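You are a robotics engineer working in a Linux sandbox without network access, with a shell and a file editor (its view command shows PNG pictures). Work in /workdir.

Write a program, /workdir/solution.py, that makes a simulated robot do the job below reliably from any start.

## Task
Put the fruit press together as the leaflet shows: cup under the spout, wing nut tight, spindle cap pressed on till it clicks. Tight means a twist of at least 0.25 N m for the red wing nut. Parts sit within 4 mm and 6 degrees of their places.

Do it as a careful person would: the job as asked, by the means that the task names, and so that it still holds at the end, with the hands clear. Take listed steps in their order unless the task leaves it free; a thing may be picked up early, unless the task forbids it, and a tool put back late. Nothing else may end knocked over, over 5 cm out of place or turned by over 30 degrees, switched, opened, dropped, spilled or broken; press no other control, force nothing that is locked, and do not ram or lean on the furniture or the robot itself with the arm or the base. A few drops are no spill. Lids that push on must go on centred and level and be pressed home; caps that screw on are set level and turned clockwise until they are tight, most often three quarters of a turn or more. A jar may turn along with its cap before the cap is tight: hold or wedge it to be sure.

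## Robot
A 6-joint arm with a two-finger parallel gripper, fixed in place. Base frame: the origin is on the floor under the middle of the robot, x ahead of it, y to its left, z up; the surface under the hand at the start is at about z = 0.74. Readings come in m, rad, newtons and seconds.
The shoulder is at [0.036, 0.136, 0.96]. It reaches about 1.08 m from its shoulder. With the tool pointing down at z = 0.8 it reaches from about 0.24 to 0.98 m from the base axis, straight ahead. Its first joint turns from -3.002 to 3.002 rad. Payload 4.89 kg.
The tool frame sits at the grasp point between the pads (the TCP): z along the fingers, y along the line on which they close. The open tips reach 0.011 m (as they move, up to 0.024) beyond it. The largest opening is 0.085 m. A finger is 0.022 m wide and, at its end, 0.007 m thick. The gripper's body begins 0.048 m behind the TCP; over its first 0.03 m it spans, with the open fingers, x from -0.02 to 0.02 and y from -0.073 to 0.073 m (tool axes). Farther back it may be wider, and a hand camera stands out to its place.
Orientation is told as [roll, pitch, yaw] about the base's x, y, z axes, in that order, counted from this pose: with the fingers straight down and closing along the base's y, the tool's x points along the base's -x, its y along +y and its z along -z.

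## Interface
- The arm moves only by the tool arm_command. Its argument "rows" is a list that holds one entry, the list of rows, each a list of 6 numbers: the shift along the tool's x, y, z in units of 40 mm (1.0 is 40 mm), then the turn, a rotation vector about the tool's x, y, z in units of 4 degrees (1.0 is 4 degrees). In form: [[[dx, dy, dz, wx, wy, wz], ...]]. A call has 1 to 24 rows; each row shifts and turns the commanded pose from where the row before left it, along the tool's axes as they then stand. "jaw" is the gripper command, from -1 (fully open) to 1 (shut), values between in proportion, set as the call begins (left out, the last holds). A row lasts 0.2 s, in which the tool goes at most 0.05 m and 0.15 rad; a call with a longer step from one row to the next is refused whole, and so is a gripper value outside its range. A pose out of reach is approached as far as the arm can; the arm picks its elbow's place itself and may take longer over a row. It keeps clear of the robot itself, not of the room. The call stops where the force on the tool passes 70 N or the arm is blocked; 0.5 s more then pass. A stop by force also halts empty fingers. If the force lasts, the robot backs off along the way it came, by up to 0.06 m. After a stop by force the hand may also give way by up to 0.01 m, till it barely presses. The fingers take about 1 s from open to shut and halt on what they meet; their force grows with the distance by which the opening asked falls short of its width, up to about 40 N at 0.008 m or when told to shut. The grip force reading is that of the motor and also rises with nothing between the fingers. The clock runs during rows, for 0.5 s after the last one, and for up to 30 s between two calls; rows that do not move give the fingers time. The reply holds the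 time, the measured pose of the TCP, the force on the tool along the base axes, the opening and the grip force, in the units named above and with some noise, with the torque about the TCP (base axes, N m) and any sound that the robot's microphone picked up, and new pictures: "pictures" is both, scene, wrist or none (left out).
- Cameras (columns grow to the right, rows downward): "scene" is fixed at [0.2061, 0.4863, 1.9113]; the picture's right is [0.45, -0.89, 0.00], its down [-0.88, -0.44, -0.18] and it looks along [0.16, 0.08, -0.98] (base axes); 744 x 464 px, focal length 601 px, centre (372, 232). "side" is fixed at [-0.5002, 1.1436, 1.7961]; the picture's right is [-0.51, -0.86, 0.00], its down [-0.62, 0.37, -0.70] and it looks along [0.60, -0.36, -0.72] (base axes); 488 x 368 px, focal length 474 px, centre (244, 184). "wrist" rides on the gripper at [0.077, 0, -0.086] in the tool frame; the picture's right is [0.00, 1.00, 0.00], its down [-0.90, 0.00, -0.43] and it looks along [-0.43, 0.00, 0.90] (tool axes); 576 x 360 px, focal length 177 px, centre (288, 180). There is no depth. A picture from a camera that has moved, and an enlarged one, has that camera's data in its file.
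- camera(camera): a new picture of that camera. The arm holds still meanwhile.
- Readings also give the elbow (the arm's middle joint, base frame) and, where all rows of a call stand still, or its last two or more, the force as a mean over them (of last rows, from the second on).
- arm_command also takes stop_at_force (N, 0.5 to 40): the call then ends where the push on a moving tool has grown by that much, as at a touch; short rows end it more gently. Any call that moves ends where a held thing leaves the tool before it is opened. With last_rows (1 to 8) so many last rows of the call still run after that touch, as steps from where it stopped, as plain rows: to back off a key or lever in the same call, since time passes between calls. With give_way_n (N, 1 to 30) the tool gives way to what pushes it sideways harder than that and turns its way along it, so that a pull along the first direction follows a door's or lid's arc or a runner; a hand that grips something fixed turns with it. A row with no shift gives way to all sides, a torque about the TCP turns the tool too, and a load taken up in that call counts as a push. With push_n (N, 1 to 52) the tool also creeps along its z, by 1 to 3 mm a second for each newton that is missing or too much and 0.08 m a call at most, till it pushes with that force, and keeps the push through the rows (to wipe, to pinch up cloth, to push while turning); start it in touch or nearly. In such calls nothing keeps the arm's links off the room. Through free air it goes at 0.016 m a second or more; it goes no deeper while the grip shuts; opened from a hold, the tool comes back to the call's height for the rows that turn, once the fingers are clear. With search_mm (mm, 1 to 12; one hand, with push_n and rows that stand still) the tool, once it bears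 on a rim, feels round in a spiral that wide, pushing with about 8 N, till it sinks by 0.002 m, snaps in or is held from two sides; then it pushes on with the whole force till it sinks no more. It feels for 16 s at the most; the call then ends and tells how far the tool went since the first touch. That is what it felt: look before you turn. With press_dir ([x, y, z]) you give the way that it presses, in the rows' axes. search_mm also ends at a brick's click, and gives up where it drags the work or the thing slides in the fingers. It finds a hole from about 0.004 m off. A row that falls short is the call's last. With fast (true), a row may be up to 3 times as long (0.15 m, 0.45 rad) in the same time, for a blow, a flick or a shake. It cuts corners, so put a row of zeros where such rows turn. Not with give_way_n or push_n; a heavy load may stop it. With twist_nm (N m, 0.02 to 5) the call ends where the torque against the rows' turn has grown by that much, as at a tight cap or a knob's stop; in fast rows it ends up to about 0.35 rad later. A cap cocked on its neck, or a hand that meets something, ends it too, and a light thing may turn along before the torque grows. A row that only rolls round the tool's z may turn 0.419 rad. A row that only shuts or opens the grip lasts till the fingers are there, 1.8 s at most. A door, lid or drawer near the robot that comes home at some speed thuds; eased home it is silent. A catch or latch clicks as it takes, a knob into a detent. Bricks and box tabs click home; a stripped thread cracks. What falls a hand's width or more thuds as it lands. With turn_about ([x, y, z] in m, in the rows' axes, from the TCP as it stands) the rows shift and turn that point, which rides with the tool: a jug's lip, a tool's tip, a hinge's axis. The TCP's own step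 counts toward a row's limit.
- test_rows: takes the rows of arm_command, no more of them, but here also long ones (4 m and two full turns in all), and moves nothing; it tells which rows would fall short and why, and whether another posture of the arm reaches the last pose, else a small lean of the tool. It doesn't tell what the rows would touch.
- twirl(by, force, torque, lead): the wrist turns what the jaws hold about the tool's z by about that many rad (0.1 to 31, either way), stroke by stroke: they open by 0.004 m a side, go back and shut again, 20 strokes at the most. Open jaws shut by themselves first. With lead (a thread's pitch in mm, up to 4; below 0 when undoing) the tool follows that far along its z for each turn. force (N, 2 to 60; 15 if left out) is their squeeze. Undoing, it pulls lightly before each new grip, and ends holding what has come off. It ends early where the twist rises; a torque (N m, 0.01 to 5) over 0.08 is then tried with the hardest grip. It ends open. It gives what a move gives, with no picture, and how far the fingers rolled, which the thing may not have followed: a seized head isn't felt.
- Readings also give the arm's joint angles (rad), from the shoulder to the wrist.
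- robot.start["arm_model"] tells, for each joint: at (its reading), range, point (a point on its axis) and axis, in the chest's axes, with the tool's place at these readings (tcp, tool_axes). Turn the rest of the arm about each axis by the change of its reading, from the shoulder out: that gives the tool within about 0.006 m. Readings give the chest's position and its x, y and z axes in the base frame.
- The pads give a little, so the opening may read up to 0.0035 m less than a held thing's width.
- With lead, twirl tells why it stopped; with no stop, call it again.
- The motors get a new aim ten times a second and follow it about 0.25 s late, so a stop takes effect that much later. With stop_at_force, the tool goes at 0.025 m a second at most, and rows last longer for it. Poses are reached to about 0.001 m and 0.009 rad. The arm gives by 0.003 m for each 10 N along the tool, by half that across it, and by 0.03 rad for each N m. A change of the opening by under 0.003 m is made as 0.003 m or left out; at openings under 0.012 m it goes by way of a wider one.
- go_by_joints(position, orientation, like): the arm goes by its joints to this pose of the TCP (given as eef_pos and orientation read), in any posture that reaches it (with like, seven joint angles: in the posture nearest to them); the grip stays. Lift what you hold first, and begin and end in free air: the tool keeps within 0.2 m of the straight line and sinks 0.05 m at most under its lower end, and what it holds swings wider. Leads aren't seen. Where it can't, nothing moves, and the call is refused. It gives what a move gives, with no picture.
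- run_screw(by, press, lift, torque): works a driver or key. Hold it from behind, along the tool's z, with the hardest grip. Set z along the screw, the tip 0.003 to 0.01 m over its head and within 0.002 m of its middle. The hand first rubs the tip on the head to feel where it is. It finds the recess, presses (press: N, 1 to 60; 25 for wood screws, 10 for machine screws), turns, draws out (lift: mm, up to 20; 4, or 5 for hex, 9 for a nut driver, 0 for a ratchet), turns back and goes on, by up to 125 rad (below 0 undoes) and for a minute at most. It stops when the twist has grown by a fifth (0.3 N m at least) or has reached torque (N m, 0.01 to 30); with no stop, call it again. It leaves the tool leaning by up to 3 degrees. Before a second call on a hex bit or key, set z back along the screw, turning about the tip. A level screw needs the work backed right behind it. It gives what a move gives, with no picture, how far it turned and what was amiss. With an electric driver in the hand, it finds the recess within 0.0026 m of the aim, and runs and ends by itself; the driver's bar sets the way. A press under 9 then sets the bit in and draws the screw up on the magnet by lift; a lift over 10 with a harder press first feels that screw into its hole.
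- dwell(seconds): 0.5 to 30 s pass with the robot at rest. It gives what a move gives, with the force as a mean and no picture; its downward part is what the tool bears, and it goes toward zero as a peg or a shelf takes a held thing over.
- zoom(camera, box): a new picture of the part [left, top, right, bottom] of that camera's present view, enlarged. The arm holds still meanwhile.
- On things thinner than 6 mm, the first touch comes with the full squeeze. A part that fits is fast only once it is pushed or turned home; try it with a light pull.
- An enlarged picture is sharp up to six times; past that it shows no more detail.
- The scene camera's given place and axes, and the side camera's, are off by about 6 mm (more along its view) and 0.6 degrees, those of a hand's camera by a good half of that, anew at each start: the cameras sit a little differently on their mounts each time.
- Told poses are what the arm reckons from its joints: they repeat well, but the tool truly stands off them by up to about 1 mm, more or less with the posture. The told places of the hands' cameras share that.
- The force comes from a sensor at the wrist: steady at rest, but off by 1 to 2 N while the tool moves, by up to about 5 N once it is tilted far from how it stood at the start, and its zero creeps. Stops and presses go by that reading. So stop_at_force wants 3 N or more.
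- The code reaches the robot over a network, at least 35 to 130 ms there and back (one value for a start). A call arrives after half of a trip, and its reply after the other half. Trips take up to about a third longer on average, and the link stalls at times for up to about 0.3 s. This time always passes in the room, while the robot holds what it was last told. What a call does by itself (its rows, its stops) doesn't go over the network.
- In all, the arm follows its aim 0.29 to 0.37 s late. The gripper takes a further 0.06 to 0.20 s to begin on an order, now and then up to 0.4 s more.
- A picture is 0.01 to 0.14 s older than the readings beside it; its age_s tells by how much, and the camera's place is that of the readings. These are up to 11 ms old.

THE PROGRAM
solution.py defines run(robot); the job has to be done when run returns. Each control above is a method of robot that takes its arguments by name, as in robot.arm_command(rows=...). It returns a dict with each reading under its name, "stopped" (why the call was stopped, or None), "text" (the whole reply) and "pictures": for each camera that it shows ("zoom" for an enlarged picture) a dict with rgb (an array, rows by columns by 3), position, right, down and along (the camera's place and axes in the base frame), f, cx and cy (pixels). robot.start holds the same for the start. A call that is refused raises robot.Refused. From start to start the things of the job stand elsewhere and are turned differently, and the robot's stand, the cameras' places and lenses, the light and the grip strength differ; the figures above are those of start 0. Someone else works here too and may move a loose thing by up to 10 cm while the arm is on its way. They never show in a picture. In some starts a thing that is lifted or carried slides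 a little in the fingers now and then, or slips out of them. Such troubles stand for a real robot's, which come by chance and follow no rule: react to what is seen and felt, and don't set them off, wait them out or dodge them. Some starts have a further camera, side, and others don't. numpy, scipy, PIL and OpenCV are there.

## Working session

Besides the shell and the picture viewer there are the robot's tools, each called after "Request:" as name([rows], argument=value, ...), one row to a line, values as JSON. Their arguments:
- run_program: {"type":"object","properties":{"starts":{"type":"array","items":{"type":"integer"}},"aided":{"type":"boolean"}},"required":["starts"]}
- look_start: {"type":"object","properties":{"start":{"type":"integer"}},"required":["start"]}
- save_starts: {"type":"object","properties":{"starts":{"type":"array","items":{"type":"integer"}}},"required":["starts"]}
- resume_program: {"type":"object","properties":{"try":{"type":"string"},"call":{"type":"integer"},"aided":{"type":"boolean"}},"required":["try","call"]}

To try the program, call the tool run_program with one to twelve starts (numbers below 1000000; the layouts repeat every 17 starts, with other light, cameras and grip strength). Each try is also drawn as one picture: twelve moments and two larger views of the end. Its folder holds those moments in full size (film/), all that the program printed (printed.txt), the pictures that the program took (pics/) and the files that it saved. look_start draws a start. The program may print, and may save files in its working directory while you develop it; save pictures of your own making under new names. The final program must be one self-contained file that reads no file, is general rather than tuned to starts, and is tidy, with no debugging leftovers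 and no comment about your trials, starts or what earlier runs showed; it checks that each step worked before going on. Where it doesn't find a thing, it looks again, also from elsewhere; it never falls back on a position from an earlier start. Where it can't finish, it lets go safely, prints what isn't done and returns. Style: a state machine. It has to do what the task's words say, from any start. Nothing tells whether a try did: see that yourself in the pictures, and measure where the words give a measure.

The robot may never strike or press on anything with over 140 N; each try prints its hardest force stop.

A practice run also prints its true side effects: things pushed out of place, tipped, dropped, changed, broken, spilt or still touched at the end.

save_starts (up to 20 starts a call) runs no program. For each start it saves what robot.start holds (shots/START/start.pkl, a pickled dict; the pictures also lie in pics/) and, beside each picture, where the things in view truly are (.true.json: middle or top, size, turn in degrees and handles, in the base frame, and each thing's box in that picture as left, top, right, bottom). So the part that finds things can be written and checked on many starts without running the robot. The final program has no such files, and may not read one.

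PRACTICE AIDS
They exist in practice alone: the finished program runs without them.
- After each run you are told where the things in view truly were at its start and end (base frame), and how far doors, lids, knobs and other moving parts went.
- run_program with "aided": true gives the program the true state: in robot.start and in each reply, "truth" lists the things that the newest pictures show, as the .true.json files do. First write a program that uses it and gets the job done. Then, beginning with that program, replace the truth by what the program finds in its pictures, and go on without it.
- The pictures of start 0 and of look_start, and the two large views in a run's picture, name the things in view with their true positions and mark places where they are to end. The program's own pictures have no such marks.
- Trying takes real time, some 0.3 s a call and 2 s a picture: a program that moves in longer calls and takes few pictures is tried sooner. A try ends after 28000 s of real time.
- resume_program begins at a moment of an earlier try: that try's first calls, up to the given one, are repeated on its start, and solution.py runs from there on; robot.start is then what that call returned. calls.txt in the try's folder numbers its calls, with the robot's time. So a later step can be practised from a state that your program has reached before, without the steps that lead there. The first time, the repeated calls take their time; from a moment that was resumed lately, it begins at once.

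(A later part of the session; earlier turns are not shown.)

Request:
run_program(starts=[102,103,104,105,106,107,108,109], aided=true)

```text
start 102: the program ran to its end; ended at 992 s after 483 calls; force stops 0; side effects: none; picture: runs/019_start102/film.png
truly, at the start (base frame, m): press stand middle [0.318, 0.685, 0.845], turned 45.0 degrees; blue juice cup middle [0.327, 0.474, 0.766], turned -43.0 degrees; white juice pan middle [0.189, 0.947, 0.751], turned -48.0 degrees; hoop cage middle [0.019, 0.813, 0.773], turned 111.0 degrees; stave middle [0.574, 0.613, 0.792], turned -65.0 degrees; stave middle [0.593, 0.572, 0.792], turned -65.0 degrees; stave middle [0.612, 0.532, 0.792], turned -65.0 degrees; stave middle [0.631, 0.491, 0.792], turned -65.0 degrees; stave middle [0.65, 0.45, 0.792], turned -65.0 degrees; stave middle [0.617, 0.634, 0.792], turned -65.0 degrees; stave middle [0.636, 0.593, 0.792], turned -65.0 degrees; stave middle [0.655, 0.552, 0.792], turned -65.0 degrees; stave middle [0.674, 0.511, 0.792], turned -65.0 degrees; stave middle [0.693, 0.471, 0.792], turned -65.0 degrees; half-round pressing board middle [0.423, 0.458, 0.761], turned 40.0 degrees; pressing block middle [0.676, 0.231, 0.759], turned 55.0 degrees
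truly, at the end (base frame, m): press stand middle [0.318, 0.685, 0.845], turned 45.0 degrees; blue juice cup middle [0.378, 0.627, 0.782], turned 37.0 degrees; white juice pan middle [0.301, 0.702, 0.831], turned 46.0 degrees; hoop cage middle [0.288, 0.715, 0.857], turned 118.0 degrees; stave middle [0.333, 0.672, 0.868], turned -134.0 degrees; stave middle [0.243, 0.758, 0.868], turned -134.0 degrees; stave middle [0.343, 0.744, 0.868], turned -62.0 degrees; stave middle [0.277, 0.776, 0.868], turned -170.0 degrees; stave middle [0.315, 0.771, 0.868], turned 154.0 degrees; stave middle [0.262, 0.66, 0.868], turned 154.0 degrees; stave middle [0.299, 0.654, 0.868], turned -170.0 degrees; stave middle [0.233, 0.686, 0.868], turned -62.0 degrees; stave middle [0.226, 0.724, 0.868], turned -98.0 degrees; stave middle [0.349, 0.707, 0.868], turned -98.0 degrees; half-round pressing board middle [0.31, 0.695, 0.845], turned -135.0 degrees; pressing block middle [0.676, 0.231, 0.759], turned 55.0 degrees
Giving up: went for the part too often.
Not fitted: board 2, block 1, block 2, plate, wing nut, cap.
fitted 14 rss 352

start 103: the program ran to its end; ended at 780 s after 380 calls; force stops 0; side effects: none; picture: runs/019_start103/film.png
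truly, at the start (base frame, m): press stand middle [0.364, 0.713, 0.845], turned 142.0 degrees; blue juice cup middle [0.391, 0.452, 0.766], turned -176.0 degrees; white juice pan middle [0.181, 0.972, 0.751], turned -166.0 degrees; hoop cage middle [-0.041, 0.833, 0.773], turned 71.0 degrees; stave middle [0.547, 0.634, 0.792], turned -55.0 degrees; stave middle [0.573, 0.597, 0.792], turned -55.0 degrees; stave middle [0.599, 0.56, 0.792], turned -55.0 degrees; stave middle [0.625, 0.524, 0.792], turned -55.0 degrees; stave middle [0.651, 0.487, 0.792], turned -55.0 degrees; stave middle [0.586, 0.662, 0.792], turned -55.0 degrees; stave middle [0.612, 0.625, 0.792], turned -55.0 degrees; stave middle [0.638, 0.588, 0.792], turned -55.0 degrees; stave middle [0.664, 0.552, 0.792], turned -55.0 degrees; stave middle [0.69, 0.515, 0.792], turned -55.0 degrees; half-round pressing board middle [0.486, 0.499, 0.761], turned -40.0 degrees; pressing block middle [0.477, 0.318, 0.759], turned -127.0 degrees
truly, at the end (base frame, m): press stand middle [0.364, 0.713, 0.845], turned 142.0 degrees; blue juice cup middle [0.415, 0.778, 0.782], turned -156.0 degrees; white juice pan middle [0.349, 0.695, 0.831], turned 142.0 degrees; hoop cage middle [0.338, 0.679, 0.857], turned 31.0 degrees; stave middle [0.28, 0.703, 0.868], turned -113.0 degrees; stave middle [0.305, 0.732, 0.868], turned -149.0 degrees; stave middle [0.398, 0.693, 0.868], turned -77.0 degrees; stave middle [0.343, 0.741, 0.868], turned -5.0 degrees; stave middle [0.378, 0.726, 0.868], turned 139.0 degrees; stave middle [0.333, 0.617, 0.868], turned 175.0 degrees; stave middle [0.297, 0.632, 0.868], turned -41.0 degrees; stave middle [0.37, 0.625, 0.868], turned -149.0 degrees; stave middle [0.277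, 0.665, 0.868], turned 103.0 degrees; stave middle [0.395, 0.655, 0.868], turned 67.0 degrees; half-round pressing board middle [0.486, 0.499, 0.761], turned -40.0 degrees; pressing block middle [0.477, 0.318, 0.759], turned -127.0 degrees
Giving up: went for the part too often.
Not fitted: board 1, board 2, block 1, block 2, plate, wing nut, cap.
fitted 13 rss 351

start 104: the program ran to its end; ended at 1446 s after 687 calls; force stops 0; side effects: none; picture: runs/019_start104/film.png
truly, at the start (base frame, m): press stand middle [0.422, 0.617, 0.845], turned 45.0 degrees; blue juice cup middle [0.344, 0.511, 0.766], turned 158.0 degrees; white juice pan middle [0.332, 0.842, 0.751], turned 140.0 degrees; hoop cage middle [0.046, 0.807, 0.773], turned -77.0 degrees; stave middle [0.619, 0.531, 0.792], turned -51.0 degrees; stave middle [0.648, 0.496, 0.792], turned -51.0 degrees; stave middle [0.676, 0.462, 0.792], turned -51.0 degrees; stave middle [0.705, 0.427, 0.792], turned -51.0 degrees; stave middle [0.733, 0.392, 0.792], turned -51.0 degrees; stave middle [0.657, 0.562, 0.792], turned -51.0 degrees; stave middle [0.685, 0.527, 0.792], turned -51.0 degrees; stave middle [0.714, 0.492, 0.792], turned -51.0 degrees; stave middle [0.742, 0.457, 0.792], turned -51.0 degrees; stave middle [0.77, 0.422, 0.792], turned -51.0 degrees; half-round pressing board middle [0.602, 0.41, 0.761], turned -49.0 degrees; pressing block middle [0.582, 0.277, 0.759], turned 37.0 degrees
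truly, at the end (base frame, m): press stand middle [0.47, 0.637, 0.845], turned 44.0 degrees; blue juice cup middle [0.528, 0.577, 0.782], turned 48.0 degrees; white juice pan middle [0.454, 0.653, 0.831], turned 44.0 degrees; hoop cage middle [0.441, 0.667, 0.857], turned -100.0 degrees; stave middle [0.433, 0.729, 0.868], turned 8.0 degrees; stave middle [0.47, 0.722, 0.868], turned -28.0 degrees; stave middle [0.497, 0.695, 0.868], turned 116.0 degrees; stave middle [0.502, 0.657, 0.868], turned 80.0 degrees; stave middle [0.398, 0.712, 0.868], turned 44.0 degrees; stave middle [0.45, 0.606, 0.868], turned 8.0 degrees; stave middle [0.484, 0.623, 0.868], turned 44.0 degrees; stave middle [0.38, 0.679, 0.868], turned 80.0 degrees; stave middle [0.386, 0.64, 0.868], turned 116.0 degrees; stave middle [0.412, 0.612, 0.868], turned -28.0 degrees; half-round pressing board middle [0.461, 0.646, 0.845], turned -136.0 degrees; pressing block middle [0.455, 0.68, 0.879], turned -135.0 degrees
The press is put together.
fitted 20 rss 352

start 105: the program ran to its end; ended at 873 s after 425 calls; force stops 0; side effects: none; picture: runs/019_start105/film.png
truly, at the start (base frame, m): press stand middle [0.502, 0.671, 0.845], turned -86.0 degrees; blue juice cup middle [0.464, 0.444, 0.766], turned -51.0 degrees; white juice pan middle [0.29, 0.938, 0.751], turned -40.0 degrees; hoop cage middle [0.222, 0.714, 0.773], turned 138.0 degrees; stave middle [0.679, 0.58, 0.792], turned -47.0 degrees; stave middle [0.709, 0.547, 0.792], turned -47.0 degrees; stave middle [0.74, 0.514, 0.792], turned -47.0 degrees; stave middle [0.77, 0.481, 0.792], turned -47.0 degrees; stave middle [0.801, 0.448, 0.792], turned -47.0 degrees; stave middle [0.714, 0.612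, 0.792], turned -47.0 degrees; stave middle [0.745, 0.579, 0.792], turned -47.0 degrees; stave middle [0.775, 0.546, 0.792], turned -47.0 degrees; stave middle [0.806, 0.513, 0.792], turned -47.0 degrees; stave middle [0.836, 0.48, 0.792], turned -47.0 degrees; half-round pressing board middle [0.623, 0.481, 0.761], turned -60.0 degrees; pressing block middle [0.671, 0.185, 0.759], turned -117.0 degrees
truly, at the end (base frame, m): press stand middle [0.479, 0.647, 0.845], turned -96.0 degrees; blue juice cup middle [0.394, 0.657, 0.782], turned -87.0 degrees; white juice pan middle [0.503, 0.644, 0.831], turned -96.0 degrees; hoop cage middle [0.521, 0.643, 0.857], turned 120.0 degrees; stave middle [0.547, 0.7, 0.868], turned -24.0 degrees; stave middle [0.576, 0.674, 0.868], turned 120.0 degrees; stave middle [0.508, 0.703, 0.868], turned 12.0 degrees; stave middle [0.584, 0.637, 0.868], turned 84.0 degrees; stave middle [0.476, 0.684, 0.868], turned 48.0 degrees; stave middle [0.568, 0.601, 0.868], turned 48.0 degrees; stave middle [0.46, 0.65, 0.868], turned 84.0 degrees; stave middle [0.535, 0.583, 0.868], turned 12.0 degrees; stave middle [0.468, 0.612, 0.868], turned 120.0 degrees; stave middle [0.496, 0.587, 0.868], turned -24.0 degrees; half-round pressing board middle [0.494, 0.646, 0.845], turned 84.0 degrees; pressing block middle [0.671, 0.185, 0.759], turned -117.0 degrees
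Giving up: went for the part too often.
Not fitted: board 2, block 1, block 2, plate, wing nut, cap.
fitted 14 rss 350

start 106: the program ran to its end; ended at 1293 s after 598 calls; force stops 0; side effects: none; picture: runs/019_start106/film.png
truly, at the start (base frame, m): press stand middle [0.364, 0.528, 0.845], turned -43.0 degrees; blue juice cup middle [0.489, 0.326, 0.766], turned -140.0 degrees; white juice pan middle [0.257, 0.903, 0.751], turned 133.0 degrees; hoop cage middle [0.196, 0.665, 0.773], turned 26.0 degrees; stave middle [0.673, 0.527, 0.792], turned -51.0 degrees; stave middle [0.701, 0.492, 0.792], turned -51.0 degrees; stave middle [0.73, 0.457, 0.792], turned -51.0 degrees; stave middle [0.758, 0.423, 0.792], turned -51.0 degrees; stave middle [0.787, 0.388, 0.792], turned -51.0 degrees; stave middle [0.71, 0.558, 0.792], turned -51.0 degrees; stave middle [0.739, 0.523, 0.792], turned -51.0 degrees; stave middle [0.767, 0.488, 0.792], turned -51.0 degrees; stave middle [0.795, 0.453, 0.792], turned -51.0 degrees; stave middle [0.824, 0.418, 0.792], turned -51.0 degrees; half-round pressing board middle [0.598, 0.397, 0.761], turned -46.0 degrees; pressing block middle [0.692, 0.325, 0.759], turned -10.0 degrees
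truly, at the end (base frame, m): press stand middle [0.364, 0.528, 0.845], turned -43.0 degrees; blue juice cup middle [0.306, 0.468, 0.782], turned -124.0 degrees; white juice pan middle [0.379, 0.544, 0.831], turned -43.0 degrees; hoop cage middle [0.392, 0.558, 0.857], turned -7.0 degrees; stave middle [0.399, 0.62, 0.868], turned -7.0 degrees; stave middle [0.434, 0.604, 0.868], turned 138.0 degrees; stave middle [0.453, 0.57, 0.868], turned 101.0 degrees; stave middle [0.361, 0.613, 0.868], turned 29.0 degrees; stave middle [0.448, 0.533, 0.868], turned 65.0 degrees; stave middle [0.336, 0.585, 0.868], turned 65.0 degrees; stave middle [0.422, 0.505, 0.868], turned 29.0 degrees; stave middle [0.331, 0.547, 0.868], turned 101.0 degrees; stave middle [0.385, 0.497, 0.868], turned -7.0 degrees; stave middle [0.35, 0.513, 0.868], turned -43.0 degrees; half-round pressing board middle [0.373, 0.536, 0.845], turned 137.0 degrees; pressing block middle [0.407, 0.543, 0.879], turned -43.0 degrees
The press is put together.
fitted 20 rss 354

start 107: the program ran to its end; ended at 847 s after 397 calls; force stops 0; side effects: none; picture: runs/019_start107/film.png
truly, at the start (base frame, m): press stand middle [0.44, 0.716, 0.845], turned 146.0 degrees; blue juice cup middle [0.623, 0.34, 0.766], turned -85.0 degrees; white juice pan middle [0.341, 0.971, 0.751], turned -126.0 degrees; hoop cage middle [0.17, 0.84, 0.773], turned 74.0 degrees; stave middle [0.68, 0.595, 0.792], turned -45.0 degrees; stave middle [0.711, 0.563, 0.792], turned -45.0 degrees; stave middle [0.743, 0.531, 0.792], turned -45.0 degrees; stave middle [0.775, 0.499, 0.792], turned -45.0 degrees; stave middle [0.807, 0.467, 0.792], turned -45.0 degrees; stave middle [0.713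, 0.629, 0.792], turned -45.0 degrees; stave middle [0.745, 0.597, 0.792], turned -45.0 degrees; stave middle [0.777, 0.565, 0.792], turned -45.0 degrees; stave middle [0.809, 0.533, 0.792], turned -45.0 degrees; stave middle [0.841, 0.501, 0.792], turned -45.0 degrees; half-round pressing board middle [0.858, 0.355, 0.761], turned 27.0 degrees; pressing block middle [0.877, 0.607, 0.759], turned -121.0 degrees
truly, at the end (base frame, m): press stand middle [0.44, 0.716, 0.845], turned 146.0 degrees; blue juice cup middle [0.487, 0.785, 0.782], turned -62.0 degrees; white juice pan middle [0.426, 0.696, 0.831], turned 146.0 degrees; hoop cage middle [0.415, 0.681, 0.857], turned 39.0 degrees; stave middle [0.45, 0.733, 0.868], turned -34.0 degrees; stave middle [0.413, 0.743, 0.868], turned 2.0 degrees; stave middle [0.474, 0.703, 0.868], turned 110.0 degrees; stave middle [0.377, 0.73, 0.868], turned 38.0 degrees; stave middle [0.475, 0.664, 0.868], turned 74.0 degrees; stave middle [0.454, 0.632, 0.868], turned 38.0 degrees; stave middle [0.356, 0.698, 0.868], turned 74.0 degrees; stave middle [0.357, 0.66, 0.868], turned 110.0 degrees; stave middle [0.418, 0.619, 0.868], turned 3.0 degrees; stave middle [0.382, 0.629, 0.868], turned -33.0 degrees; half-round pressing board middle [0.858, 0.355, 0.761], turned 27.0 degrees; pressing block middle [0.877, 0.607, 0.759], turned -121.0 degrees
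Giving up: went for the part too often.
Not fitted: board 1, board 2, block 1, block 2, plate, wing nut, cap.
fitted 13 rss 356

start 108: the program ran to its end; ended at 1447 s after 681 calls; force stops 0; side effects: none; picture: runs/019_start108/film.png
truly, at the start (base frame, m): press stand middle [0.476, 0.637, 0.845], turned 37.0 degrees; blue juice cup middle [0.396, 0.392, 0.766], turned -179.0 degrees; white juice pan middle [0.149, 0.958, 0.751], turned -165.0 degrees; hoop cage middle [0.053, 0.753, 0.773], turned -138.0 degrees; stave middle [0.561, 0.465, 0.792], turned -41.0 degrees; stave middle [0.595, 0.436, 0.792], turned -41.0 degrees; stave middle [0.629, 0.406, 0.792], turned -41.0 degrees; stave middle [0.662, 0.376, 0.792], turned -41.0 degrees; stave middle [0.696, 0.347, 0.792], turned -41.0 degrees; stave middle [0.593, 0.501, 0.792], turned -41.0 degrees; stave middle [0.626, 0.472, 0.792], turned -41.0 degrees; stave middle [0.66, 0.442, 0.792], turned -41.0 degrees; stave middle [0.694, 0.412, 0.792], turned -41.0 degrees; stave middle [0.728, 0.383, 0.792], turned -41.0 degrees; half-round pressing board middle [0.72, 0.487, 0.761], turned 128.0 degrees; pressing block middle [0.808, 0.34, 0.759], turned -56.0 degrees
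truly, at the end (base frame, m): press stand middle [0.476, 0.637, 0.845], turned 37.0 degrees; blue juice cup middle [0.526, 0.571, 0.782], turned -173.0 degrees; white juice pan middle [0.461, 0.657, 0.831], turned 38.0 degrees; hoop cage middle [0.451, 0.671, 0.857], turned -143.0 degrees; stave middle [0.486, 0.721, 0.868], turned -35.0 degrees; stave middle [0.449, 0.732, 0.868], turned 1.0 degrees; stave middle [0.509, 0.691, 0.868], turned 109.0 degrees; stave middle [0.413, 0.72, 0.868], turned 37.0 degrees; stave middle [0.51, 0.652, 0.868], turned 73.0 degrees; stave middle [0.391, 0.688, 0.868], turned 73.0 degrees; stave middle [0.488, 0.621, 0.868], turned 37.0 degrees; stave middle [0.392, 0.65, 0.868], turned 109.0 degrees; stave middle [0.452, 0.608, 0.868], turned 1.0 degrees; stave middle [0.415, 0.619, 0.868], turned -35.0 degrees; half-round pressing board middle [0.433, 0.694, 0.845], turned 37.0 degrees; pressing block middle [0.434, 0.658, 0.879], turned 37.0 degrees
The press is put together.
fitted 20 rss 353

start 109: the program ran to its end; ended at 803 s after 396 calls; force stops 0; side effects: none; picture: runs/019_start109/film.png
truly, at the start (base frame, m): press stand middle [0.412, 0.598, 0.845], turned 47.0 degrees; blue juice cup middle [0.468, 0.38, 0.766], turned 11.0 degrees; white juice pan middle [0.266, 0.949, 0.751], turned -154.0 degrees; hoop cage middle [0.137, 0.731, 0.773], turned -40.0 degrees; stave middle [0.68, 0.474, 0.792], turned -45.0 degrees; stave middle [0.712, 0.443, 0.792], turned -45.0 degrees; stave middle [0.744, 0.411, 0.792], turned -45.0 degrees; stave middle [0.776, 0.379, 0.792], turned -45.0 degrees; stave middle [0.808, 0.348, 0.792], turned -45.0 degrees; stave middle [0.714,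 0.508, 0.792], turned -45.0 degrees; stave middle [0.746, 0.477, 0.792], turned -45.0 degrees; stave middle [0.778, 0.445, 0.792], turned -45.0 degrees; stave middle [0.81, 0.413, 0.792], turned -45.0 degrees; stave middle [0.842, 0.382, 0.792], turned -45.0 degrees; half-round pressing board middle [0.854, 0.493, 0.761], turned 109.0 degrees; pressing block middle [0.691, 0.127, 0.759], turned 36.0 degrees
truly, at the end (base frame, m): press stand middle [0.412, 0.598, 0.845], turned 47.0 degrees; blue juice cup middle [0.474, 0.542, 0.782], turned -63.0 degrees; white juice pan middle [0.396, 0.615, 0.831], turned 47.0 degrees; hoop cage middle [0.382, 0.626, 0.857], turned -63.0 degrees; stave middle [0.41, 0.682, 0.868], turned -27.0 degrees; stave middle [0.437, 0.654, 0.868], turned 117.0 degrees; stave middle [0.372, 0.687, 0.868], turned 9.0 degrees; stave middle [0.443, 0.617, 0.868], turned 81.0 degrees; stave middle [0.338, 0.67, 0.868], turned 45.0 degrees; stave middle [0.426, 0.582, 0.868], turned 45.0 degrees; stave middle [0.321, 0.635, 0.868], turned 82.0 degrees; stave middle [0.392, 0.565, 0.868], turned 9.0 degrees; stave middle [0.327, 0.597, 0.868], turned 117.0 degrees; stave middle [0.355, 0.571, 0.868], turned -27.0 degrees; half-round pressing board middle [0.345, 0.664, 0.933], turned 46.0 degrees; pressing block middle [0.691, 0.127, 0.759], turned 36.0 degrees
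Giving up: went for the part too often.
Not fitted: board 2, block 1, block 2, plate, wing nut, cap.
fitted 14 rss 355
```

```bash
cd /workdir; python3 dev/sm.py '019*' | sed -E 's/s[0-9]+@[0-9]+ -?[0-2],\(0\.[6-9][0-9]\); //g'; grep -n "board" runs/019_start103/log.txt | head -8 | cut -c1-250
```

```text
019_start102: cup@15 -0,(0.88); pan@37 83,82,77,8,8,8,8,8,8,9,8,8,9,11,14,17,8,13,14,16,21,22,21,20,22,<recover@106>(0.52 1 2 6 1 -6 0)<retrieve@108>gl60,60,62,61,14,14,14,14,14,14,14,13,6,8,9,4,(0.62); cage@158 1,(0.45); s3@176 1,(0.50); ^board@384 0,; board 1@403 aigll-4,(0.41); ^board@424 2,; board 2@442 aaaaaaaaaaaaaa<abandon@481> Giving up: went for the part too often.<finish@481> 

019_start103: cup@15 0,(0.92); pan@37 114,115,113,112,37,15,1,(0.74 0 -4 -0 -0 -0 -0); cage@71 1,(0.47); ^board@294 1,; board 1@313 aaaaaaaaaaaaaa<abandon@378> Giving up: went for the part too often.<finish@378> 

019_start104: ~wing nut@18 a0,; cup@39 -0,(0.93); pan@61 116,117,118,116,117,116,26,17,16,18,13,2,(0.57); cage@106 1,(0.44); s1@187 -0,(0.63 -4 1 -0 0 0 0); ^board@331 1,; board 1@349 aigll-3,(0.45); ^board@370 1,; board 2@389 aaaigll10,10,10,-3,(0.57); block 1@422 -2,(0.76); block 2@446 aig<recover@455><retrieve@456>aigc<recover@468><retrieve@469>; ~block@471 0,; block 2@489 2,(0.80); plate@511 -0,(0.75); wing nut@531 l12,s*13T(0.81 1 -2 3 -1 -1 -14); cap@658 aigcl4,P(0.67)<finish@685> 

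019_start105: ~stand@15 aigl30,36,40,44,50,56,<recover@39><recover@41>; cup@42 aigccl0,(0.83); pan@66 1,(0.59); cage@90 1,(0.44); ^board@326 1,; board 1@345 aigll-3,(0.44); ^board@366 1,; board 2@384 aaaaaaaaaaaaaa<abandon@423> Giving up: went for the part too often.<finish@423> 

019_start106: cup@15 1,(0.81); pan@37 34,33,32,7,1,(0.52); cage@68 1,(0.41); ^board@291 1,; board 1@310 aigll62,62,62,-3,(0.39); ^board@335 1,; board 2@353 aaaigll10,-3,(0.73); block 2@382 -0,(0.78); block 1@404 0,(0.80); plate@426 1,(0.78); wing nut@446 13,s*13T(0.82 0 2 2 1 1 -46); cap@570 aigcl-0,P(0.74)<finish@596> 

019_start107: cup@16 0,(0.92); pan@38 106,90,85,81,76,0,(0.72); cage@69 l0,(0.45); s3@129 l0,(0.83); s7@193 a0,(0.83); s10@258 -0,(0.55); s9@279 aigccclll-0,(0.77); ^board@311 1,; board 1@330 aaaaaaaaaaaaaa<abandon@395> Giving up: went for the part too often.<finish@395> 

019_start108: cup@15 aigc<recover@25><retrieve@26>0,(0.92); pan@51 104,89,91,93,96,91,93,85,70,2,(0.61); cage@91 1,(0.38); ^board@319 1,; board 1@338 aigll10,10,10,11,2,-4,(0.36); ^board@369 1,; board 2@387 aigll10,10,-4,(0.56); block 1@413 aia1,(0.78); block 2@444 l1,(0.81); plate@468 0,(0.68); wing nut@488 12,s*13T(0.69 2 -1 3 -1 -2 -15)<retrieve@611>as*4T(0.69 1 -1 2 -1 -1 -12); cap@652 aigcl-1,P(0.63)<finish@679> 

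019_start109: cup@15 -0,(0.93); pan@37 0,(0.60); cage@63 0,(0.44); s6@211 0,(0.63 -4 1 0 0 0 -1); s9@232 l1,(0.64 -3 1 0 0 0 -0); ^board@295 0,; board 1@313 aigll2,-3,(0.41); ^board@336 1,; board 2@354 aaaaaaaaaaaaaa<abandon@394> Giving up: went for the part too often.<finish@394> 

1: SURVEY #0-5 cpu24.9 stand:0.46,0.23,0.22,0.17 rack:0.61,0.33,0.31,0.13 leaflet:0.59,0.37,0.25,0.21 pan:0.57,0.47,0.45,0.44 cage:0.46,0.45,0.41,0.31 cup:0.48,0.47,0.18,0.13 plate:0.85,0.84,0.21,0.17 wing nut:0.75,0.73,0.34,0.30 board:0.62,0.61,0.55
2:stand 341 657 52; rack 619 555 -55; leaflet 504 850 49; pan 193 932 104; cage -32 812 -20; cup 393 434 -0; plate 620 385 -0; wing nut 146 683 60; board 470 459 50; board 604 241 -143; block 736 447 51; block 479 300 -38; cap 268 813 0 Tstand(2.6 -2
7:cup APPROACH #15-18 cpu0.3 cup:0.94 board:0.72 block:0.73 dcup[1.3 -5.4 -0.0 | -0.0 0.0 0.0] dboard[-2.8 -5.6 -0.0 | 0.0 -0.0 -1.3] dblock[3.0 -6.8 -0.0 | 0.0 0.0 -0.7] Tstand(-1.4 -0.2 0.0 -1 t0) Tcup(-0.6 -0.6 0.0 -0 t0)
72:stave 4 APPROACH #89-92 cpu0.5 rack:0.81 plate:0.72 board:0.65 block:0.83 drack[4.1 2.0 0.0 | -0.0 -0.0 -1.2] dplate[0.2 -3.6 -0.0 | 0.0 0.0 0.0] dboard[3.3 5.0 0.0 | -0.0 -0.0 0.2] dblock[-2.2 -5.3 -0.0 | -0.0 0.0 -1.0] Tstand(-2.0 -0.1 -0.2 -1 t
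89:stave 5 APPROACH #110-114 cpu0.5 rack:0.81 plate:0.73 board:0.66 block:0.76 drack[-0.2 -1.1 0.0 | -0.0 0.0 -0.0] dplate[-0.8 -0.5 -0.0 | 0.0 0.0 0.0] dboard[-1.0 0.2 0.0 | -0.0 -0.0 -0.1] dblock[-1.2 0.3 -0.0 | -0.0 0.0 0.3] Tstand(-2.0 -0.1 -0.2 
106:stave 3 APPROACH #131-134 cpu0.3 rack:0.74 plate:0.82 board:0.69 block:0.51 drack[0.6 -0.9 0.0 | -0.0 0.0 0.0] dplate[-0.9 -0.5 -0.0 | 0.0 0.0 -0.0] dboard[-1.1 0.3 0.0 | 0.0 -0.0 0.0] dblock[-1.2 0.1 -0.0 | 0.0 0.0 0.3] Tstand(-2.0 -0.1 -0.2 -1 
123:stave 6 APPROACH #151-154 cpu0.3 rack:0.77 board:0.71 drack[0.3 -1.1 0.0 | -0.0 0.0 -0.1] dboard[-1.1 -0.3 0.0 | 0.0 -0.0 -0.0] Tstand(-2.0 -0.1 -0.2 -1 t0) Tcage(-0.2 0.3 -0.1 -1 t0) Tstave(-0.8 -0.6 0.0 -1 t0)
141:stave 7 APPROACH #172-175 cpu0.3 rack:0.76 board:0.67 drack[-0.3 -1.0 0.0 | -0.0 0.0 -0.0] dboard[-0.9 0.5 0.0 | 0.0 -0.0 -0.0] Tstand(-2.0 -0.1 -0.2 -1 t0) Tcage(-1.6 -0.5 -0.1 -1 t0) Tstave(-1.1 -0.6 0.0 -1 t0)
```

```bash
cd /workdir && awk '/\^board CHECK/{p=1} p' runs/019_start103/log.txt | head -8 | cut -c1-260; awk '/\^board CHECK/{c++} c>1' runs/019_start102/log.txt | head -6 | cut -c1-260;  awk '/\^board CHECK/{c++} c>1' runs/019_start106/log.txt | head -12 | cut -c1-260; awk '/pan CHOOSE/,/pan CHECK/' runs/019_start104/log.txt | cut -c1-230
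```

```text
^board CHECK #312-313 cpu0.7 board:0.69,0.69,0.16,0.12 dboard[0.6 1.3 -0.0 | -0.0 -0.0 -0.5] Tstand(-0.9 -1.3 -0.2 -1 t0) Tcage(-1.8 -2.2 -0.1 -1 t0) Tpan(-0.6 -2.2 -0.1 -1 t0)
board 1 CHOOSE #313-313 cpu0.0 pitch -0 tip [20.5  0.  34.3] roll 0.1/-1.5
   #314 t608.4 jaw=0.27 z263.2 F [0.1, -0.1, 1.2] M [0.01, 0.02, 0.0] w31.2/0N 
board 1 APPROACH #313-318 cpu2.9 stand:0.54,0.39,0.23,0.23 Tstand(-0.9 -1.3 -0.2 -1 t0) Tcage(-1.8 -2.2 -0.1 -1 t0) Tpan(-0.6 -2.2 -0.1 -1 t0)
board 1 CHOOSE #318-318 cpu0.0 pitch -0 tip [20.5  0.  34.3] roll 0.1/-1.5
   #319 t619.8 jaw=0.27 z400.1 F [-0.5, 0.3, 2.2] M [-0.04, -0.06, 0.0] w31.2/0N 
board 1 APPROACH #318-323 cpu3.5 stand:0.55,0.39,0.24,0.22 Tstand(-0.9 -1.3 -0.2 -1 t0) Tcage(-1.8 -2.2 -0.1 -1 t0) Tpan(-0.6 -2.2 -0.1 -1 t0)
board 1 CHOOSE #323-323 cpu0.0 pitch -0 tip [20.5  0.  34.3] roll 0.1/-1.5
^board CHECK #441-442 cpu1.0 board:0.69,0.69,0.18,0.15 dboard[-0.7 -0.5 -0.0 | 0.0 -0.0 -0.1] Tstand(-0.8 -1.2 -0.2 0 t0) Tcage(-0.0 0.2 -0.3 0 t0) Tpan(-0.3 -0.2 -0.3 -0 t0)
board 2 CHOOSE #442-442 cpu0.1 pitch -0 tip [20.5  0.  34.3] roll -1.2/0.4
   #443 t905.0 jaw=0.27 z262.7 F [-0.1, 0.3, -0.1] M [-0.04, -0.03, 0.02] w31.3/0N 
board 2 APPROACH #442-445 cpu2.5 stand:0.42,0.40,0.40,0.37 wing nut:0.74 cap:0.46,0.45,0.43,0.26 dstand[-0.9 3.9 0.0 | 0.9 -1.3 178.4] dwing nut[-0.1 0.1 -0.0 | 0.0 0.0 -0.0] dcap[0.2 -0.2 -0.0 | -0.0 -0.0 0.0] Tstand(1.3 2.1 -0.2 179 t0) Tcage(1.1 0.1 -0.3 -1
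board 2 CHOOSE #445-445 cpu0.0 pitch -0 tip [20.5  0.  34.3] roll -1.3/-1.2
   #446 t912.2 jaw=0.27 z264.2 F [-0.7, 0.7, 0.5] M [-0.1, -0.09, 0.02] w31.3/0N 
^board CHECK #352-353 cpu1.2 board:0.72,0.72,0.36,0.20 dboard[0.5 0.1 0.0 | -0.0 0.0 -0.3] Tstand(0.3 -1.4 0.1 -0 t0) Tcage(-0.9 0.0 0.1 1 t0) Tpan(0.1 -0.7 0.0 -0 t0)
board 2 CHOOSE #353-353 cpu0.0 pitch -0 tip [20.5  0.  34.3] roll 0.0/1.6
   #354 t717.8 jaw=0.27 z263.5 F [-0.3, -0.7, -1.0] M [0.11, -0.05, -0.02] w31.2/0N 
board 2 APPROACH #353-356 cpu3.6 stand:0.44,0.43,0.43,0.43 wing nut:0.76 cap:0.01,0.00,0.00,0.00 dstand[0.4 -1.1 0.0 | -0.4 0.6 178.5] dwing nut[-0.2 -0.1 -0.0 | -0.0 0.0 -0.0] Tstand(-0.8 -1.0 0.1 178 t0) Tcage(1.5 -1.1 0.1 -1 t0) Tpan(1.4 0.5 0.0 178 t0)
board 2 CHOOSE #356-356 cpu0.0 pitch -0 tip [20.5  0.  34.3] roll 0.0/0.0
   #357 t726.0 jaw=0.27 z263.9 F [0.1, -0.1, -0.6] M [0.0, 0.01, -0.01] w31.2/0N 
board 2 APPROACH #356-359 cpu2.0 stand:0.54,0.48,0.26,0.21 wing nut:0.76 cap:0.00,0.00,0.00 dstand[2.1 -1.3 0.0 | 0.4 -0.6 -178.7] dwing nut[0.5 -0.1 -0.0 | -0.0 0.0 0.0] Tstand(1.6 -0.4 0.1 -0 t0) Tcage(0.5 1.0 0.1 0 t0) Tpan(1.4 0.4 0.0 -0 t0)
board 2 CHOOSE #359-359 cpu0.0 pitch -0 tip [20.5  0.  34.3] roll 0.0/0.0
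   #360 t730.7 jaw=0.27 z264.0 F [0.6, -0.7, -0.6] M [0.13, 0.09, -0.01] w31.2/0N 
board 2 APPROACH #359-362 cpu3.6 stand:0.44,0.41,0.40,0.35 wing nut:0.77 cap:0.00,0.00 dwing nut[-0.1 -0.1 -0.0 | -0.0 -0.0 0.0] Tstand(1.6 -0.4 0.1 -0 t0) Tcage(0.5 1.0 0.1 0 t0) Tpan(1.4 0.4 0.0 -0 t0)
board 2 AIM #362-364 cpu0.2 board:0.78 dboard[-1.3 0.4 -0.0 | 0.3 -0.1 0.2] Tstand(1.6 -0.4 0.1 -0 t0) Tcage(0.5 1.0 0.1 0 t0) Tpan(1.4 0.4 0.0 -0 t0)
   #366 t740.9 stop_at_force=4.00 z231.8 F [-0.3, -0.4, 2.5] M [0.07, -0.06, 0.02] w31.2/1N 
pan CHOOSE #61-61 cpu0.5 pitch -0 tip [-75.9   0.    6.5] roll -1.3/1.5
   #62 t142.1 jaw=0.47 z113.8 F [0.4, -0.1, -0.4] M [0.01, 0.05, -0.01] w22.8/0N 
pan APPROACH #61-65 cpu0.5 pan:0.70 cap:0.75 wing nut:0.65 dpan[-0.3 -1.1 0.0 | 0.0 -0.0 0.4] dcap[1.7 -0.6 -0.0 | 0.0 -0.0 0.0] dwing nut[-0.7 0.7 -0.0 | -0.0 -0.0 0.2] Tstand(-1.6 -0.7 -0.2 1 t0) Tpan(-1.1 0.3 0.0 1 t0)
pan AIM #65-67 cpu0.2 pan:0.60 dpan[-0.5 -0.2 0.0 | 0.0 -0.0 -0.3] Tstand(-1.6 -0.7 -0.2 1 t0) Tpan(-1.2 -0.2 0.0 1 t0)
   #69 t155.9 stop_at_force=4.00 z30.3 F [0.3, 0.2, 0.1] M [-0.08, 0.06, -0.01] w22.8/0N 
   #70 t157.3 jaw=1.00 z30.3 F [0.8, 0.9, 0.2] M [-0.22, 0.17, -0.05] w3.2/28N 
pan GRASP #67-71 cpu0.0
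   centre 0.58 [0.8 -0.3 -0.0 | 0.0 -0.0 -0.0]
pan CARRY #71-74 cpu0.2 dstand[0.8 -0.3 -0.0 | 0.0 -0.0 -0.0] Tstand(-1.2 -1.5 -0.2 1 t0) Tpan(-1.7 -0.2 11.8 1 t2)
pan ALIGN #74-76 cpu2.2 slide[-0.5 0.2 3.5 | -2.5 0.2 -0.0] Tstand(-1.2 -1.5 -0.2 1 t0) Tpan(-2.5 1.0 1.8 -0 t0)
   #77 t173.4 stop_at_force=5.00 z228.9 F [-0.2, 1.1, -2.1] M [0.11, 0.22, -0.03] w3.2/28N stopped in row 18: touch STOP
   short 116.1 [0.0 0.0 0.0 | 0.0 0.0 0.0]
   #79 t176.7 stop_at_force=5.00 z229.5 F [-0.3, 3.5, -1.7] M [0.1, 0.15, 0.12] w3.2/28N stopped in row 6: touch STOP
   short 116.7 [0.9 0.0 0.0 | 0.0 0.0 0.0]
   #81 t179.9 stop_at_force=5.00 z230.3 F [-0.8, 3.1, -1.8] M [0.11, 0.13, 0.07] w3.2/27N stopped in row 6: touch STOP
   short 117.5 [0.3 0.3 0.0 | 0.0 0.0 0.0]
   #83 t183.4 stop_at_force=5.00 z228.5 F [0.0, 1.8, -1.7] M [0.23, 0.25, 0.06] w3.2/27N stopped in row 7: touch STOP
   short 115.7 [-0.3 0.5 0.0 | 0.0 0.0 0.0]
   #85 t186.4 stop_at_force=5.00 z229.7 F [-0.4, 1.2, -1.9] M [0.11, 0.19, -0.02] w3.2/27N stopped in row 5: touch STOP
   short 116.9 [-0.3 1.4 0.0 | 0.0 0.0 0.0]
   #87 t189.6 stop_at_force=5.00 z228.8 F [0.4, 1.4, -1.9] M [0.1, 0.24, 0.01] w3.2/27N stopped in row 6: touch STOP
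   short 116.0 [-0.3 -0.4 0.0 | 0.0 0.0 0.0]
   #89 t196.1 stop_at_force=5.00 z197.2 F [-1.5, 3.0, -1.6] M [0.14, 0.25, 0.02] w3.2/28N 
   #91 t201.4 stop_at_force=5.00 z160.0 F [-0.6, 3.3, -2.1] M [0.08, 0.25, 0.06] w3.2/28N 
   #93 t204.9 stop_at_force=5.00 z138.7 F [0.6, 1.7, -3.3] M [0.08, 0.24, 0.0] w3.6/28N stopped in row 15: touch STOP
   short 25.9 [-1.2 0.5 0.0 | 0.0 0.0 0.0]
   #95 t209.1 stop_at_force=5.00 z129.6 F [-1.0, 2.1, -2.8] M [0.14, 0.22, -0.01] w3.6/28N stopped in row 10: touch STOP
   short 16.8 [-0.3 0.5 0.0 | 0.0 0.0 0.0]
   #97 t212.3 stop_at_force=5.00 z129.3 F [-2.4, 3.0, -2.0] M [0.24, 0.3, -0.02] w3.6/28N stopped in row 6: touch STOP
   short 16.5 [0.6 0.5 0.0 | 0.0 0.0 0.0]
   #99 t215.4 stop_at_force=5.00 z130.7 F [-2.1, 3.3, -2.6] M [0.23, 0.26, 0.04] w3.6/29N stopped in row 5: touch STOP
   short 17.9 [-0.3 0.3 0.0 | 0.0 0.0 0.0]
   #101 t219.0 stop_at_force=5.00 z125.9 F [-0.8, 4.2, -3.2] M [0.14, 0.24, 0.02] w3.2/28N stopped in row 8: touch STOP
   short 13.1 [-1.2 0.3 0.0 | 0.0 0.0 0.0]
   #103 t223.4 stop_at_force=5.00 z114.9 F [0.4, 0.2, -1.1] M [0.13, 0.27, -0.04] w3.2/28N stopped in row 12: touch STOP
   short 2.1 [-2.0 0.6 0.0 | 0.0 0.0 0.0]
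pan INSERT #76-103 cpu0.2 Tstand(-1.2 -1.5 -0.2 1 t0) Tpan(-1.9 1.0 4.2 -1 t2)
   #104 t224.6 jaw=0.47 z115.1 F [0.3, 0.4, 0.9] M [-0.03, 0.07, -0.01] w22.8/0N 
pan RELEASE #103-105 cpu0.0
   check 0.57 [0.3 0.8 -0.0 | 0.1 -0.0 -0.4]
pan CHECK #105-106 cpu1.5 pan:0.69,0.69,0.57,0.37 dpan[0.3 0.8 -0.0 | 0.1 -0.0 -0.4] Tstand(-1.2 -1.5 -0.2 1 t0) Tpan(-0.7 0.4 -0.2 -1 t0)
```

```bash
cd /workdir && awk '/pan CHOOSE/,/pan CHECK/' runs/019_start108/log.txt | cut -c1-200; awk '/pan CHOOSE/,/pan CHECK/' runs/019_start102/log.txt | cut -c1-200 | head -48
```

```text
pan CHOOSE #51-51 cpu0.1 pitch -0 tip [-75.9   0.    6.5] roll -2.2/1.4
   #52 t124.8 jaw=0.47 z114.9 F [0.3, 1.5, 0.4] M [-0.2, -0.01, 0.06] w22.4/0N 
pan APPROACH #51-55 cpu0.5 pan:0.64 wing nut:0.59 dpan[4.2 1.7 0.0 | 0.0 -0.0 -0.8] dwing nut[-1.6 0.3 -0.0 | -0.0 -0.0 -0.1] Tstand(1.2 -0.6 -0.0 0 t0) Tpan(2.0 -0.1 -0.0 0 t0)
pan AIM #55-57 cpu0.2 pan:0.68 dpan[0.4 0.2 0.0 | -0.0 -0.0 0.0] Tstand(1.2 -0.6 -0.0 0 t0) Tpan(1.7 0.2 -0.0 0 t0)
   #59 t140.8 stop_at_force=4.00 z29.3 F [0.3, 0.4, 0.3] M [-0.09, 0.02, 0.02] w22.4/0N 
   #60 t142.3 jaw=1.00 z29.3 F [0.0, 0.9, 0.2] M [-0.29, -0.1, 0.0] w2.7/39N 
pan GRASP #57-61 cpu0.0
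   centre 0.61 [0.2 0.1 -0.0 | -0.0 -0.0 0.0]
pan CARRY #61-65 cpu0.2 dstand[0.2 0.1 -0.0 | -0.0 -0.0 0.0] Tstand(1.4 -0.6 -0.0 0 t0) Tpan(1.2 -0.9 -0.0 0 t1)
pan ALIGN #65-67 cpu2.2 slide[-0.7 0.7 -2.4 | 0.4 0.2 0.1] Tstand(1.4 -0.6 -0.0 0 t0) Tpan(1.2 0.1 2.0 0 t1)
   #68 t161.9 stop_at_force=5.00 z212.2 F [-0.6, 0.8, -2.8] M [0.15, 0.09, 0.03] w2.7/39N stopped in row 23: touch STOP
   short 104.3 [0.0 0.0 0.0 | 0.0 0.0 0.0]
   #70 t166.8 stop_at_force=5.00 z197.3 F [-0.9, 2.8, -2.8] M [0.11, 0.14, 0.02] w2.7/40N stopped in row 14: touch STOP
   short 89.4 [0.9 0.0 0.0 | 0.0 0.0 0.0]
   #72 t169.7 stop_at_force=5.00 z198.6 F [-3.2, 3.5, -3.8] M [0.23, 0.17, -0.01] w2.7/40N stopped in row 4: touch STOP
   short 90.7 [0.4 0.2 0.0 | 0.0 0.0 0.0]
   #74 t172.6 stop_at_force=5.00 z201.1 F [-2.6, 1.0, -4.1] M [0.31, 0.18, -0.07] w3.0/39N stopped in row 5: touch STOP
   short 93.2 [-0.7 0.0 0.0 | 0.0 0.0 0.0]
   #76 t175.4 stop_at_force=5.00 z203.9 F [-0.6, 1.1, -3.0] M [0.19, 0.15, 0.02] w2.7/40N stopped in row 4: touch STOP
   short 96.0 [-1.1 -0.4 0.0 | 0.0 0.0 0.0]
   #78 t179.1 stop_at_force=5.00 z199.0 F [-0.3, 2.6, -3.0] M [0.2, 0.09, 0.14] w2.7/39N stopped in row 8: touch STOP
   short 91.1 [-0.2 -0.4 0.0 | 0.0 0.0 0.0]
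   #80 t182.0 stop_at_force=5.00 z201.1 F [-0.7, 0.4, -3.3] M [0.17, 0.06, 0.03] w2.7/39N stopped in row 4: touch STOP
   short 93.2 [-0.6 -0.1 0.0 | 0.0 0.0 0.0]
   #82 t186.1 stop_at_force=5.00 z193.1 F [-2.6, 1.9, -3.9] M [0.09, 0.05, -0.03] w2.7/40N stopped in row 10: touch STOP
   short 85.2 [-0.6 0.8 0.0 | 0.0 0.0 0.0]
   #84 t190.9 stop_at_force=5.00 z178.1 F [-3.1, 1.0, -4.4] M [0.14, 0.21, -0.16] w2.7/39N stopped in row 14: touch STOP
   short 70.2 [-1.3 0.5 0.0 | 0.0 0.0 0.0]
   #86 t197.4 stop_at_force=5.00 z147.0 F [-2.6, 1.2, -2.8] M [0.08, 0.11, -0.08] w2.7/39N 
   #88 t202.8 stop_at_force=5.00 z109.4 F [-0.7, 0.1, -1.9] M [0.18, 0.0, 0.08] w2.7/39N stopped in row 24: touch STOP
   short 1.5 [-1.8 0.0 0.0 | 0.0 0.0 0.0]
pan INSERT #67-88 cpu0.2 Tstand(1.4 -0.6 -0.0 0 t0) Tpan(0.8 0.8 1.7 -1 t1)
   #89 t204.1 jaw=0.47 z109.4 F [-0.1, 0.5, -0.5] M [-0.07, -0.04, 0.01] w22.8/0N 
pan RELEASE #88-90 cpu0.0
   check 0.61 [-1.2 0.2 -0.0 | -0.2 -0.1 0.5]
pan CHECK #90-91 cpu1.5 pan:0.64,0.62,0.61,0.36 dpan[-1.2 0.2 -0.0 | -0.2 -0.1 0.5] Tstand(1.4 -0.6 -0.0 0 t0) Tpan(2.0 0.4 -0.0 -0 t0)
pan CHOOSE #37-37 cpu0.2 pitch 15 tip [61.4  44.61  6.5 ] roll 1.6/-1.4
   #38 t100.3 jaw=0.47 z113.9 F [-0.3, 0.2, -0.4] M [-0.05, -0.07, -0.04] w22.9/0N 
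pan APPROACH #37-41 cpu0.3 pan:0.64 dpan[1.2 -2.6 -0.0 | 0.0 0.0 0.5] Tstand(-1.1 -0.2 -0.2 0 t0) Tpan(-0.6 0.0 -0.0 -0 t0)
pan AIM #41-43 cpu0.2 pan:0.61 dpan[-0.4 0.2 0.0 | 0.0 0.0 -0.8] Tstand(-1.1 -0.2 -0.2 0 t0) Tpan(-0.2 0.1 -0.0 -1 t0)
   #45 t113.9 stop_at_force=4.00 z31.0 F [-1.2, -1.2, 0.8] M [0.16, -0.14, 0.06] w22.3/0N 
   #46 t115.5 jaw=1.00 z31.0 F [-0.9, -1.0, 0.8] M [-0.08, -0.05, 0.08] w3.1/29N 
pan GRASP #43-47 cpu0.0
   centre 0.56 [0.8 -0.9 -0.0 | 0.0 -0.0 0.0]
pan CARRY #47-50 cpu0.2 dstand[0.8 -0.9 -0.0 | 0.0 -0.0 0.0] Tstand(-1.3 -1.4 -0.2 0 t0) Tpan(0.2 -1.1 1.8 0 t2)
pan ALIGN #50-52 cpu2.1 slide[0.6 0.0 -1.6 | -0.9 0.1 1.5] Tstand(-1.3 -1.4 -0.2 0 t0) Tpan(-0.5 0.2 -0.2 -1 t1)
   #53 t132.5 stop_at_force=5.00 z215.1 F [-0.5, -0.6, -2.2] M [-0.06, -0.31, 0.03] w3.1/28N 
   #55 t136.2 stop_at_force=5.00 z192.7 F [0.6, -1.3, -2.8] M [-0.02, -0.2, 0.08] w3.1/28N stopped in row 14: touch STOP
   short 82.9 [0.0 0.0 0.0 | 0.0 0.0 0.0]
   #57 t139.7 stop_at_force=5.00 z192.3 F [2.4, -1.5, -3.0] M [-0.04, -0.27, 0.06] w3.1/28N stopped in row 7: touch STOP
   short 82.5 [0.9 0.0 0.0 | 0.0 0.0 0.0]
   #59 t143.7 stop_at_force=5.00 z187.2 F [2.5, -0.7, -2.1] M [0.0, -0.3, -0.01] w3.7/29N stopped in row 9: touch STOP
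   short 77.4 [1.6 0.3 0.0 | 0.0 0.0 0.0]
   #61 t150.6 stop_at_force=5.00 z152.5 F [0.2, -1.1, -2.2] M [-0.01, -0.3, 0.03] w3.7/29N 
   #63 t156.0 stop_at_force=5.00 z117.6 F [-0.2, 0.4, -1.4] M [-0.04, -0.05, -0.03] w2.8/28N stopped in row 23: touch STOP
   short 7.8 [2.2 0.8 0.0 | 0.0 0.0 0.0]
   #65 t159.4 stop_at_force=5.00 z117.7 F [-0.4, 0.3, -1.2] M [-0.02, -0.08, -0.04] w2.8/28N stopped in row 6: touch STOP
   short 7.9 [3.1 0.8 0.0 | 0.0 0.0 0.0]
   #67 t162.7 stop_at_force=5.00 z117.6 F [-1.0, -0.4, -1.6] M [0.11, -0.14, -0.11] w2.8/28N stopped in row 5: touch STOP
   short 7.8 [2.2 1.7 0.0 | 0.0 0.0 0.0]
   #69 t166.2 stop_at_force=5.00 z117.9 F [0.6, 0.7, -1.7] M [0.07, -0.1, -0.13] w2.8/29N stopped in row 6: touch STOP
   short 8.1 [2.2 -0.1 0.0 | 0.0 0.0 0.0]
   #71 t169.6 stop_at_force=5.00 z118.2 F [2.8, 0.6, -1.9] M [0.06, -0.2, -0.13] w2.8/29N stopped in row 6: touch STOP
   short 8.4 [1.3 0.8 0.0 | 0.0 0.0 0.0]
   #73 t173.0 stop_at_force=5.00 z117.8 F [0.4, -0.2, -2.0] M [0.05, -0.12, -0.13] w2.8/29N stopped in row 6: touch STOP
   short 8.0 [1.8 1.5 0.0 | 0.0 0.0 0.0]
   #75 t176.2 stop_at_force=5.00 z118.6 F [0.1, -1.5, -4.2] M [0.08, -0.11, -0.3] w3.1/28N stopped in row 5: touch STOP
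   short 8.8 [1.8 1.5 0.0 | 0.0 0.0 1.0]
   #77 t179.8 stop_at_force=5.00 z117.9 F [-0.9, 0.2, -1.7] M [-0.08, -0.12, -0.05] w2.8/29N stopped in row 7: touch STOP
   short 8.1 [1.8 1.5 0.0 | 0.0 0.0 -1.0]
   #79 t183.2 stop_at_force=5.00 z117.9 F [-0.4, 0.5, -1.3] M [0.1, -0.07, -0.08] w2.8/28N stopped in row 6: touch STOP
   short 8.1 [3.6 1.5 0.0 | 0.0 0.0 0.0]
   #81 t186.5 stop_at_force=5.00 z118.4 F [-3.0, -1.9, -0.4] M [0.02, 0.01, -0.07] w2.8/29N stopped in row 5: touch STOP
   short 8.6 [1.8 3.3 0.0 | 0.0 0.0 0.0]
   #83 t189.5 stop_at_force=5.00 z120.9 F [-2.7, -4.2, -1.3] M [-0.06, -0.02, -0.14] w3.1/29N stopped in row 4: touch STOP
   short 11.1 [1.6 2.6 0.0 | 0.0 0.0 0.0]
   #85 t192.4 stop_at_force=5.00 z124.2 F [-3.8, -4.8, -2.6] M [-0.07, -0.02, -0.11] w3.1/28N stopped in row 3: touch STOP
   short 14.4 [1.9 1.5 0.0 | 0.0 0.0 0.0]
   #87 t195.4 stop_at_force=5.00 z127.1 F [-2.0, -1.7, -3.2] M [-0.05, -0.18, -0.05] w3.1/29N stopped in row 4: touch STOP
   short 17.3 [2.1 0.1 0.0 | 0.0 0.0 0.0]
   #89 t199.9 stop_at_force=5.00 z117.9 F [-0.4, 0.0, -0.1] M [0.13, -0.17, -0.06] w2.8/28N stopped in row 11: touch STOP
   short 8.1 [2.1 -0.4 0.0 | 0.0 0.0 0.0]
   #91 t203.1 stop_at_force=5.00 z122.7 F [1.0, 0.3, -2.0] M [-0.02, -0.13, -0.03] w2.8/28N stopped in row 4: touch STOP
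   short 12.9 [2.1 -2.2 0.0 | 0.0 0.0 0.0]
```

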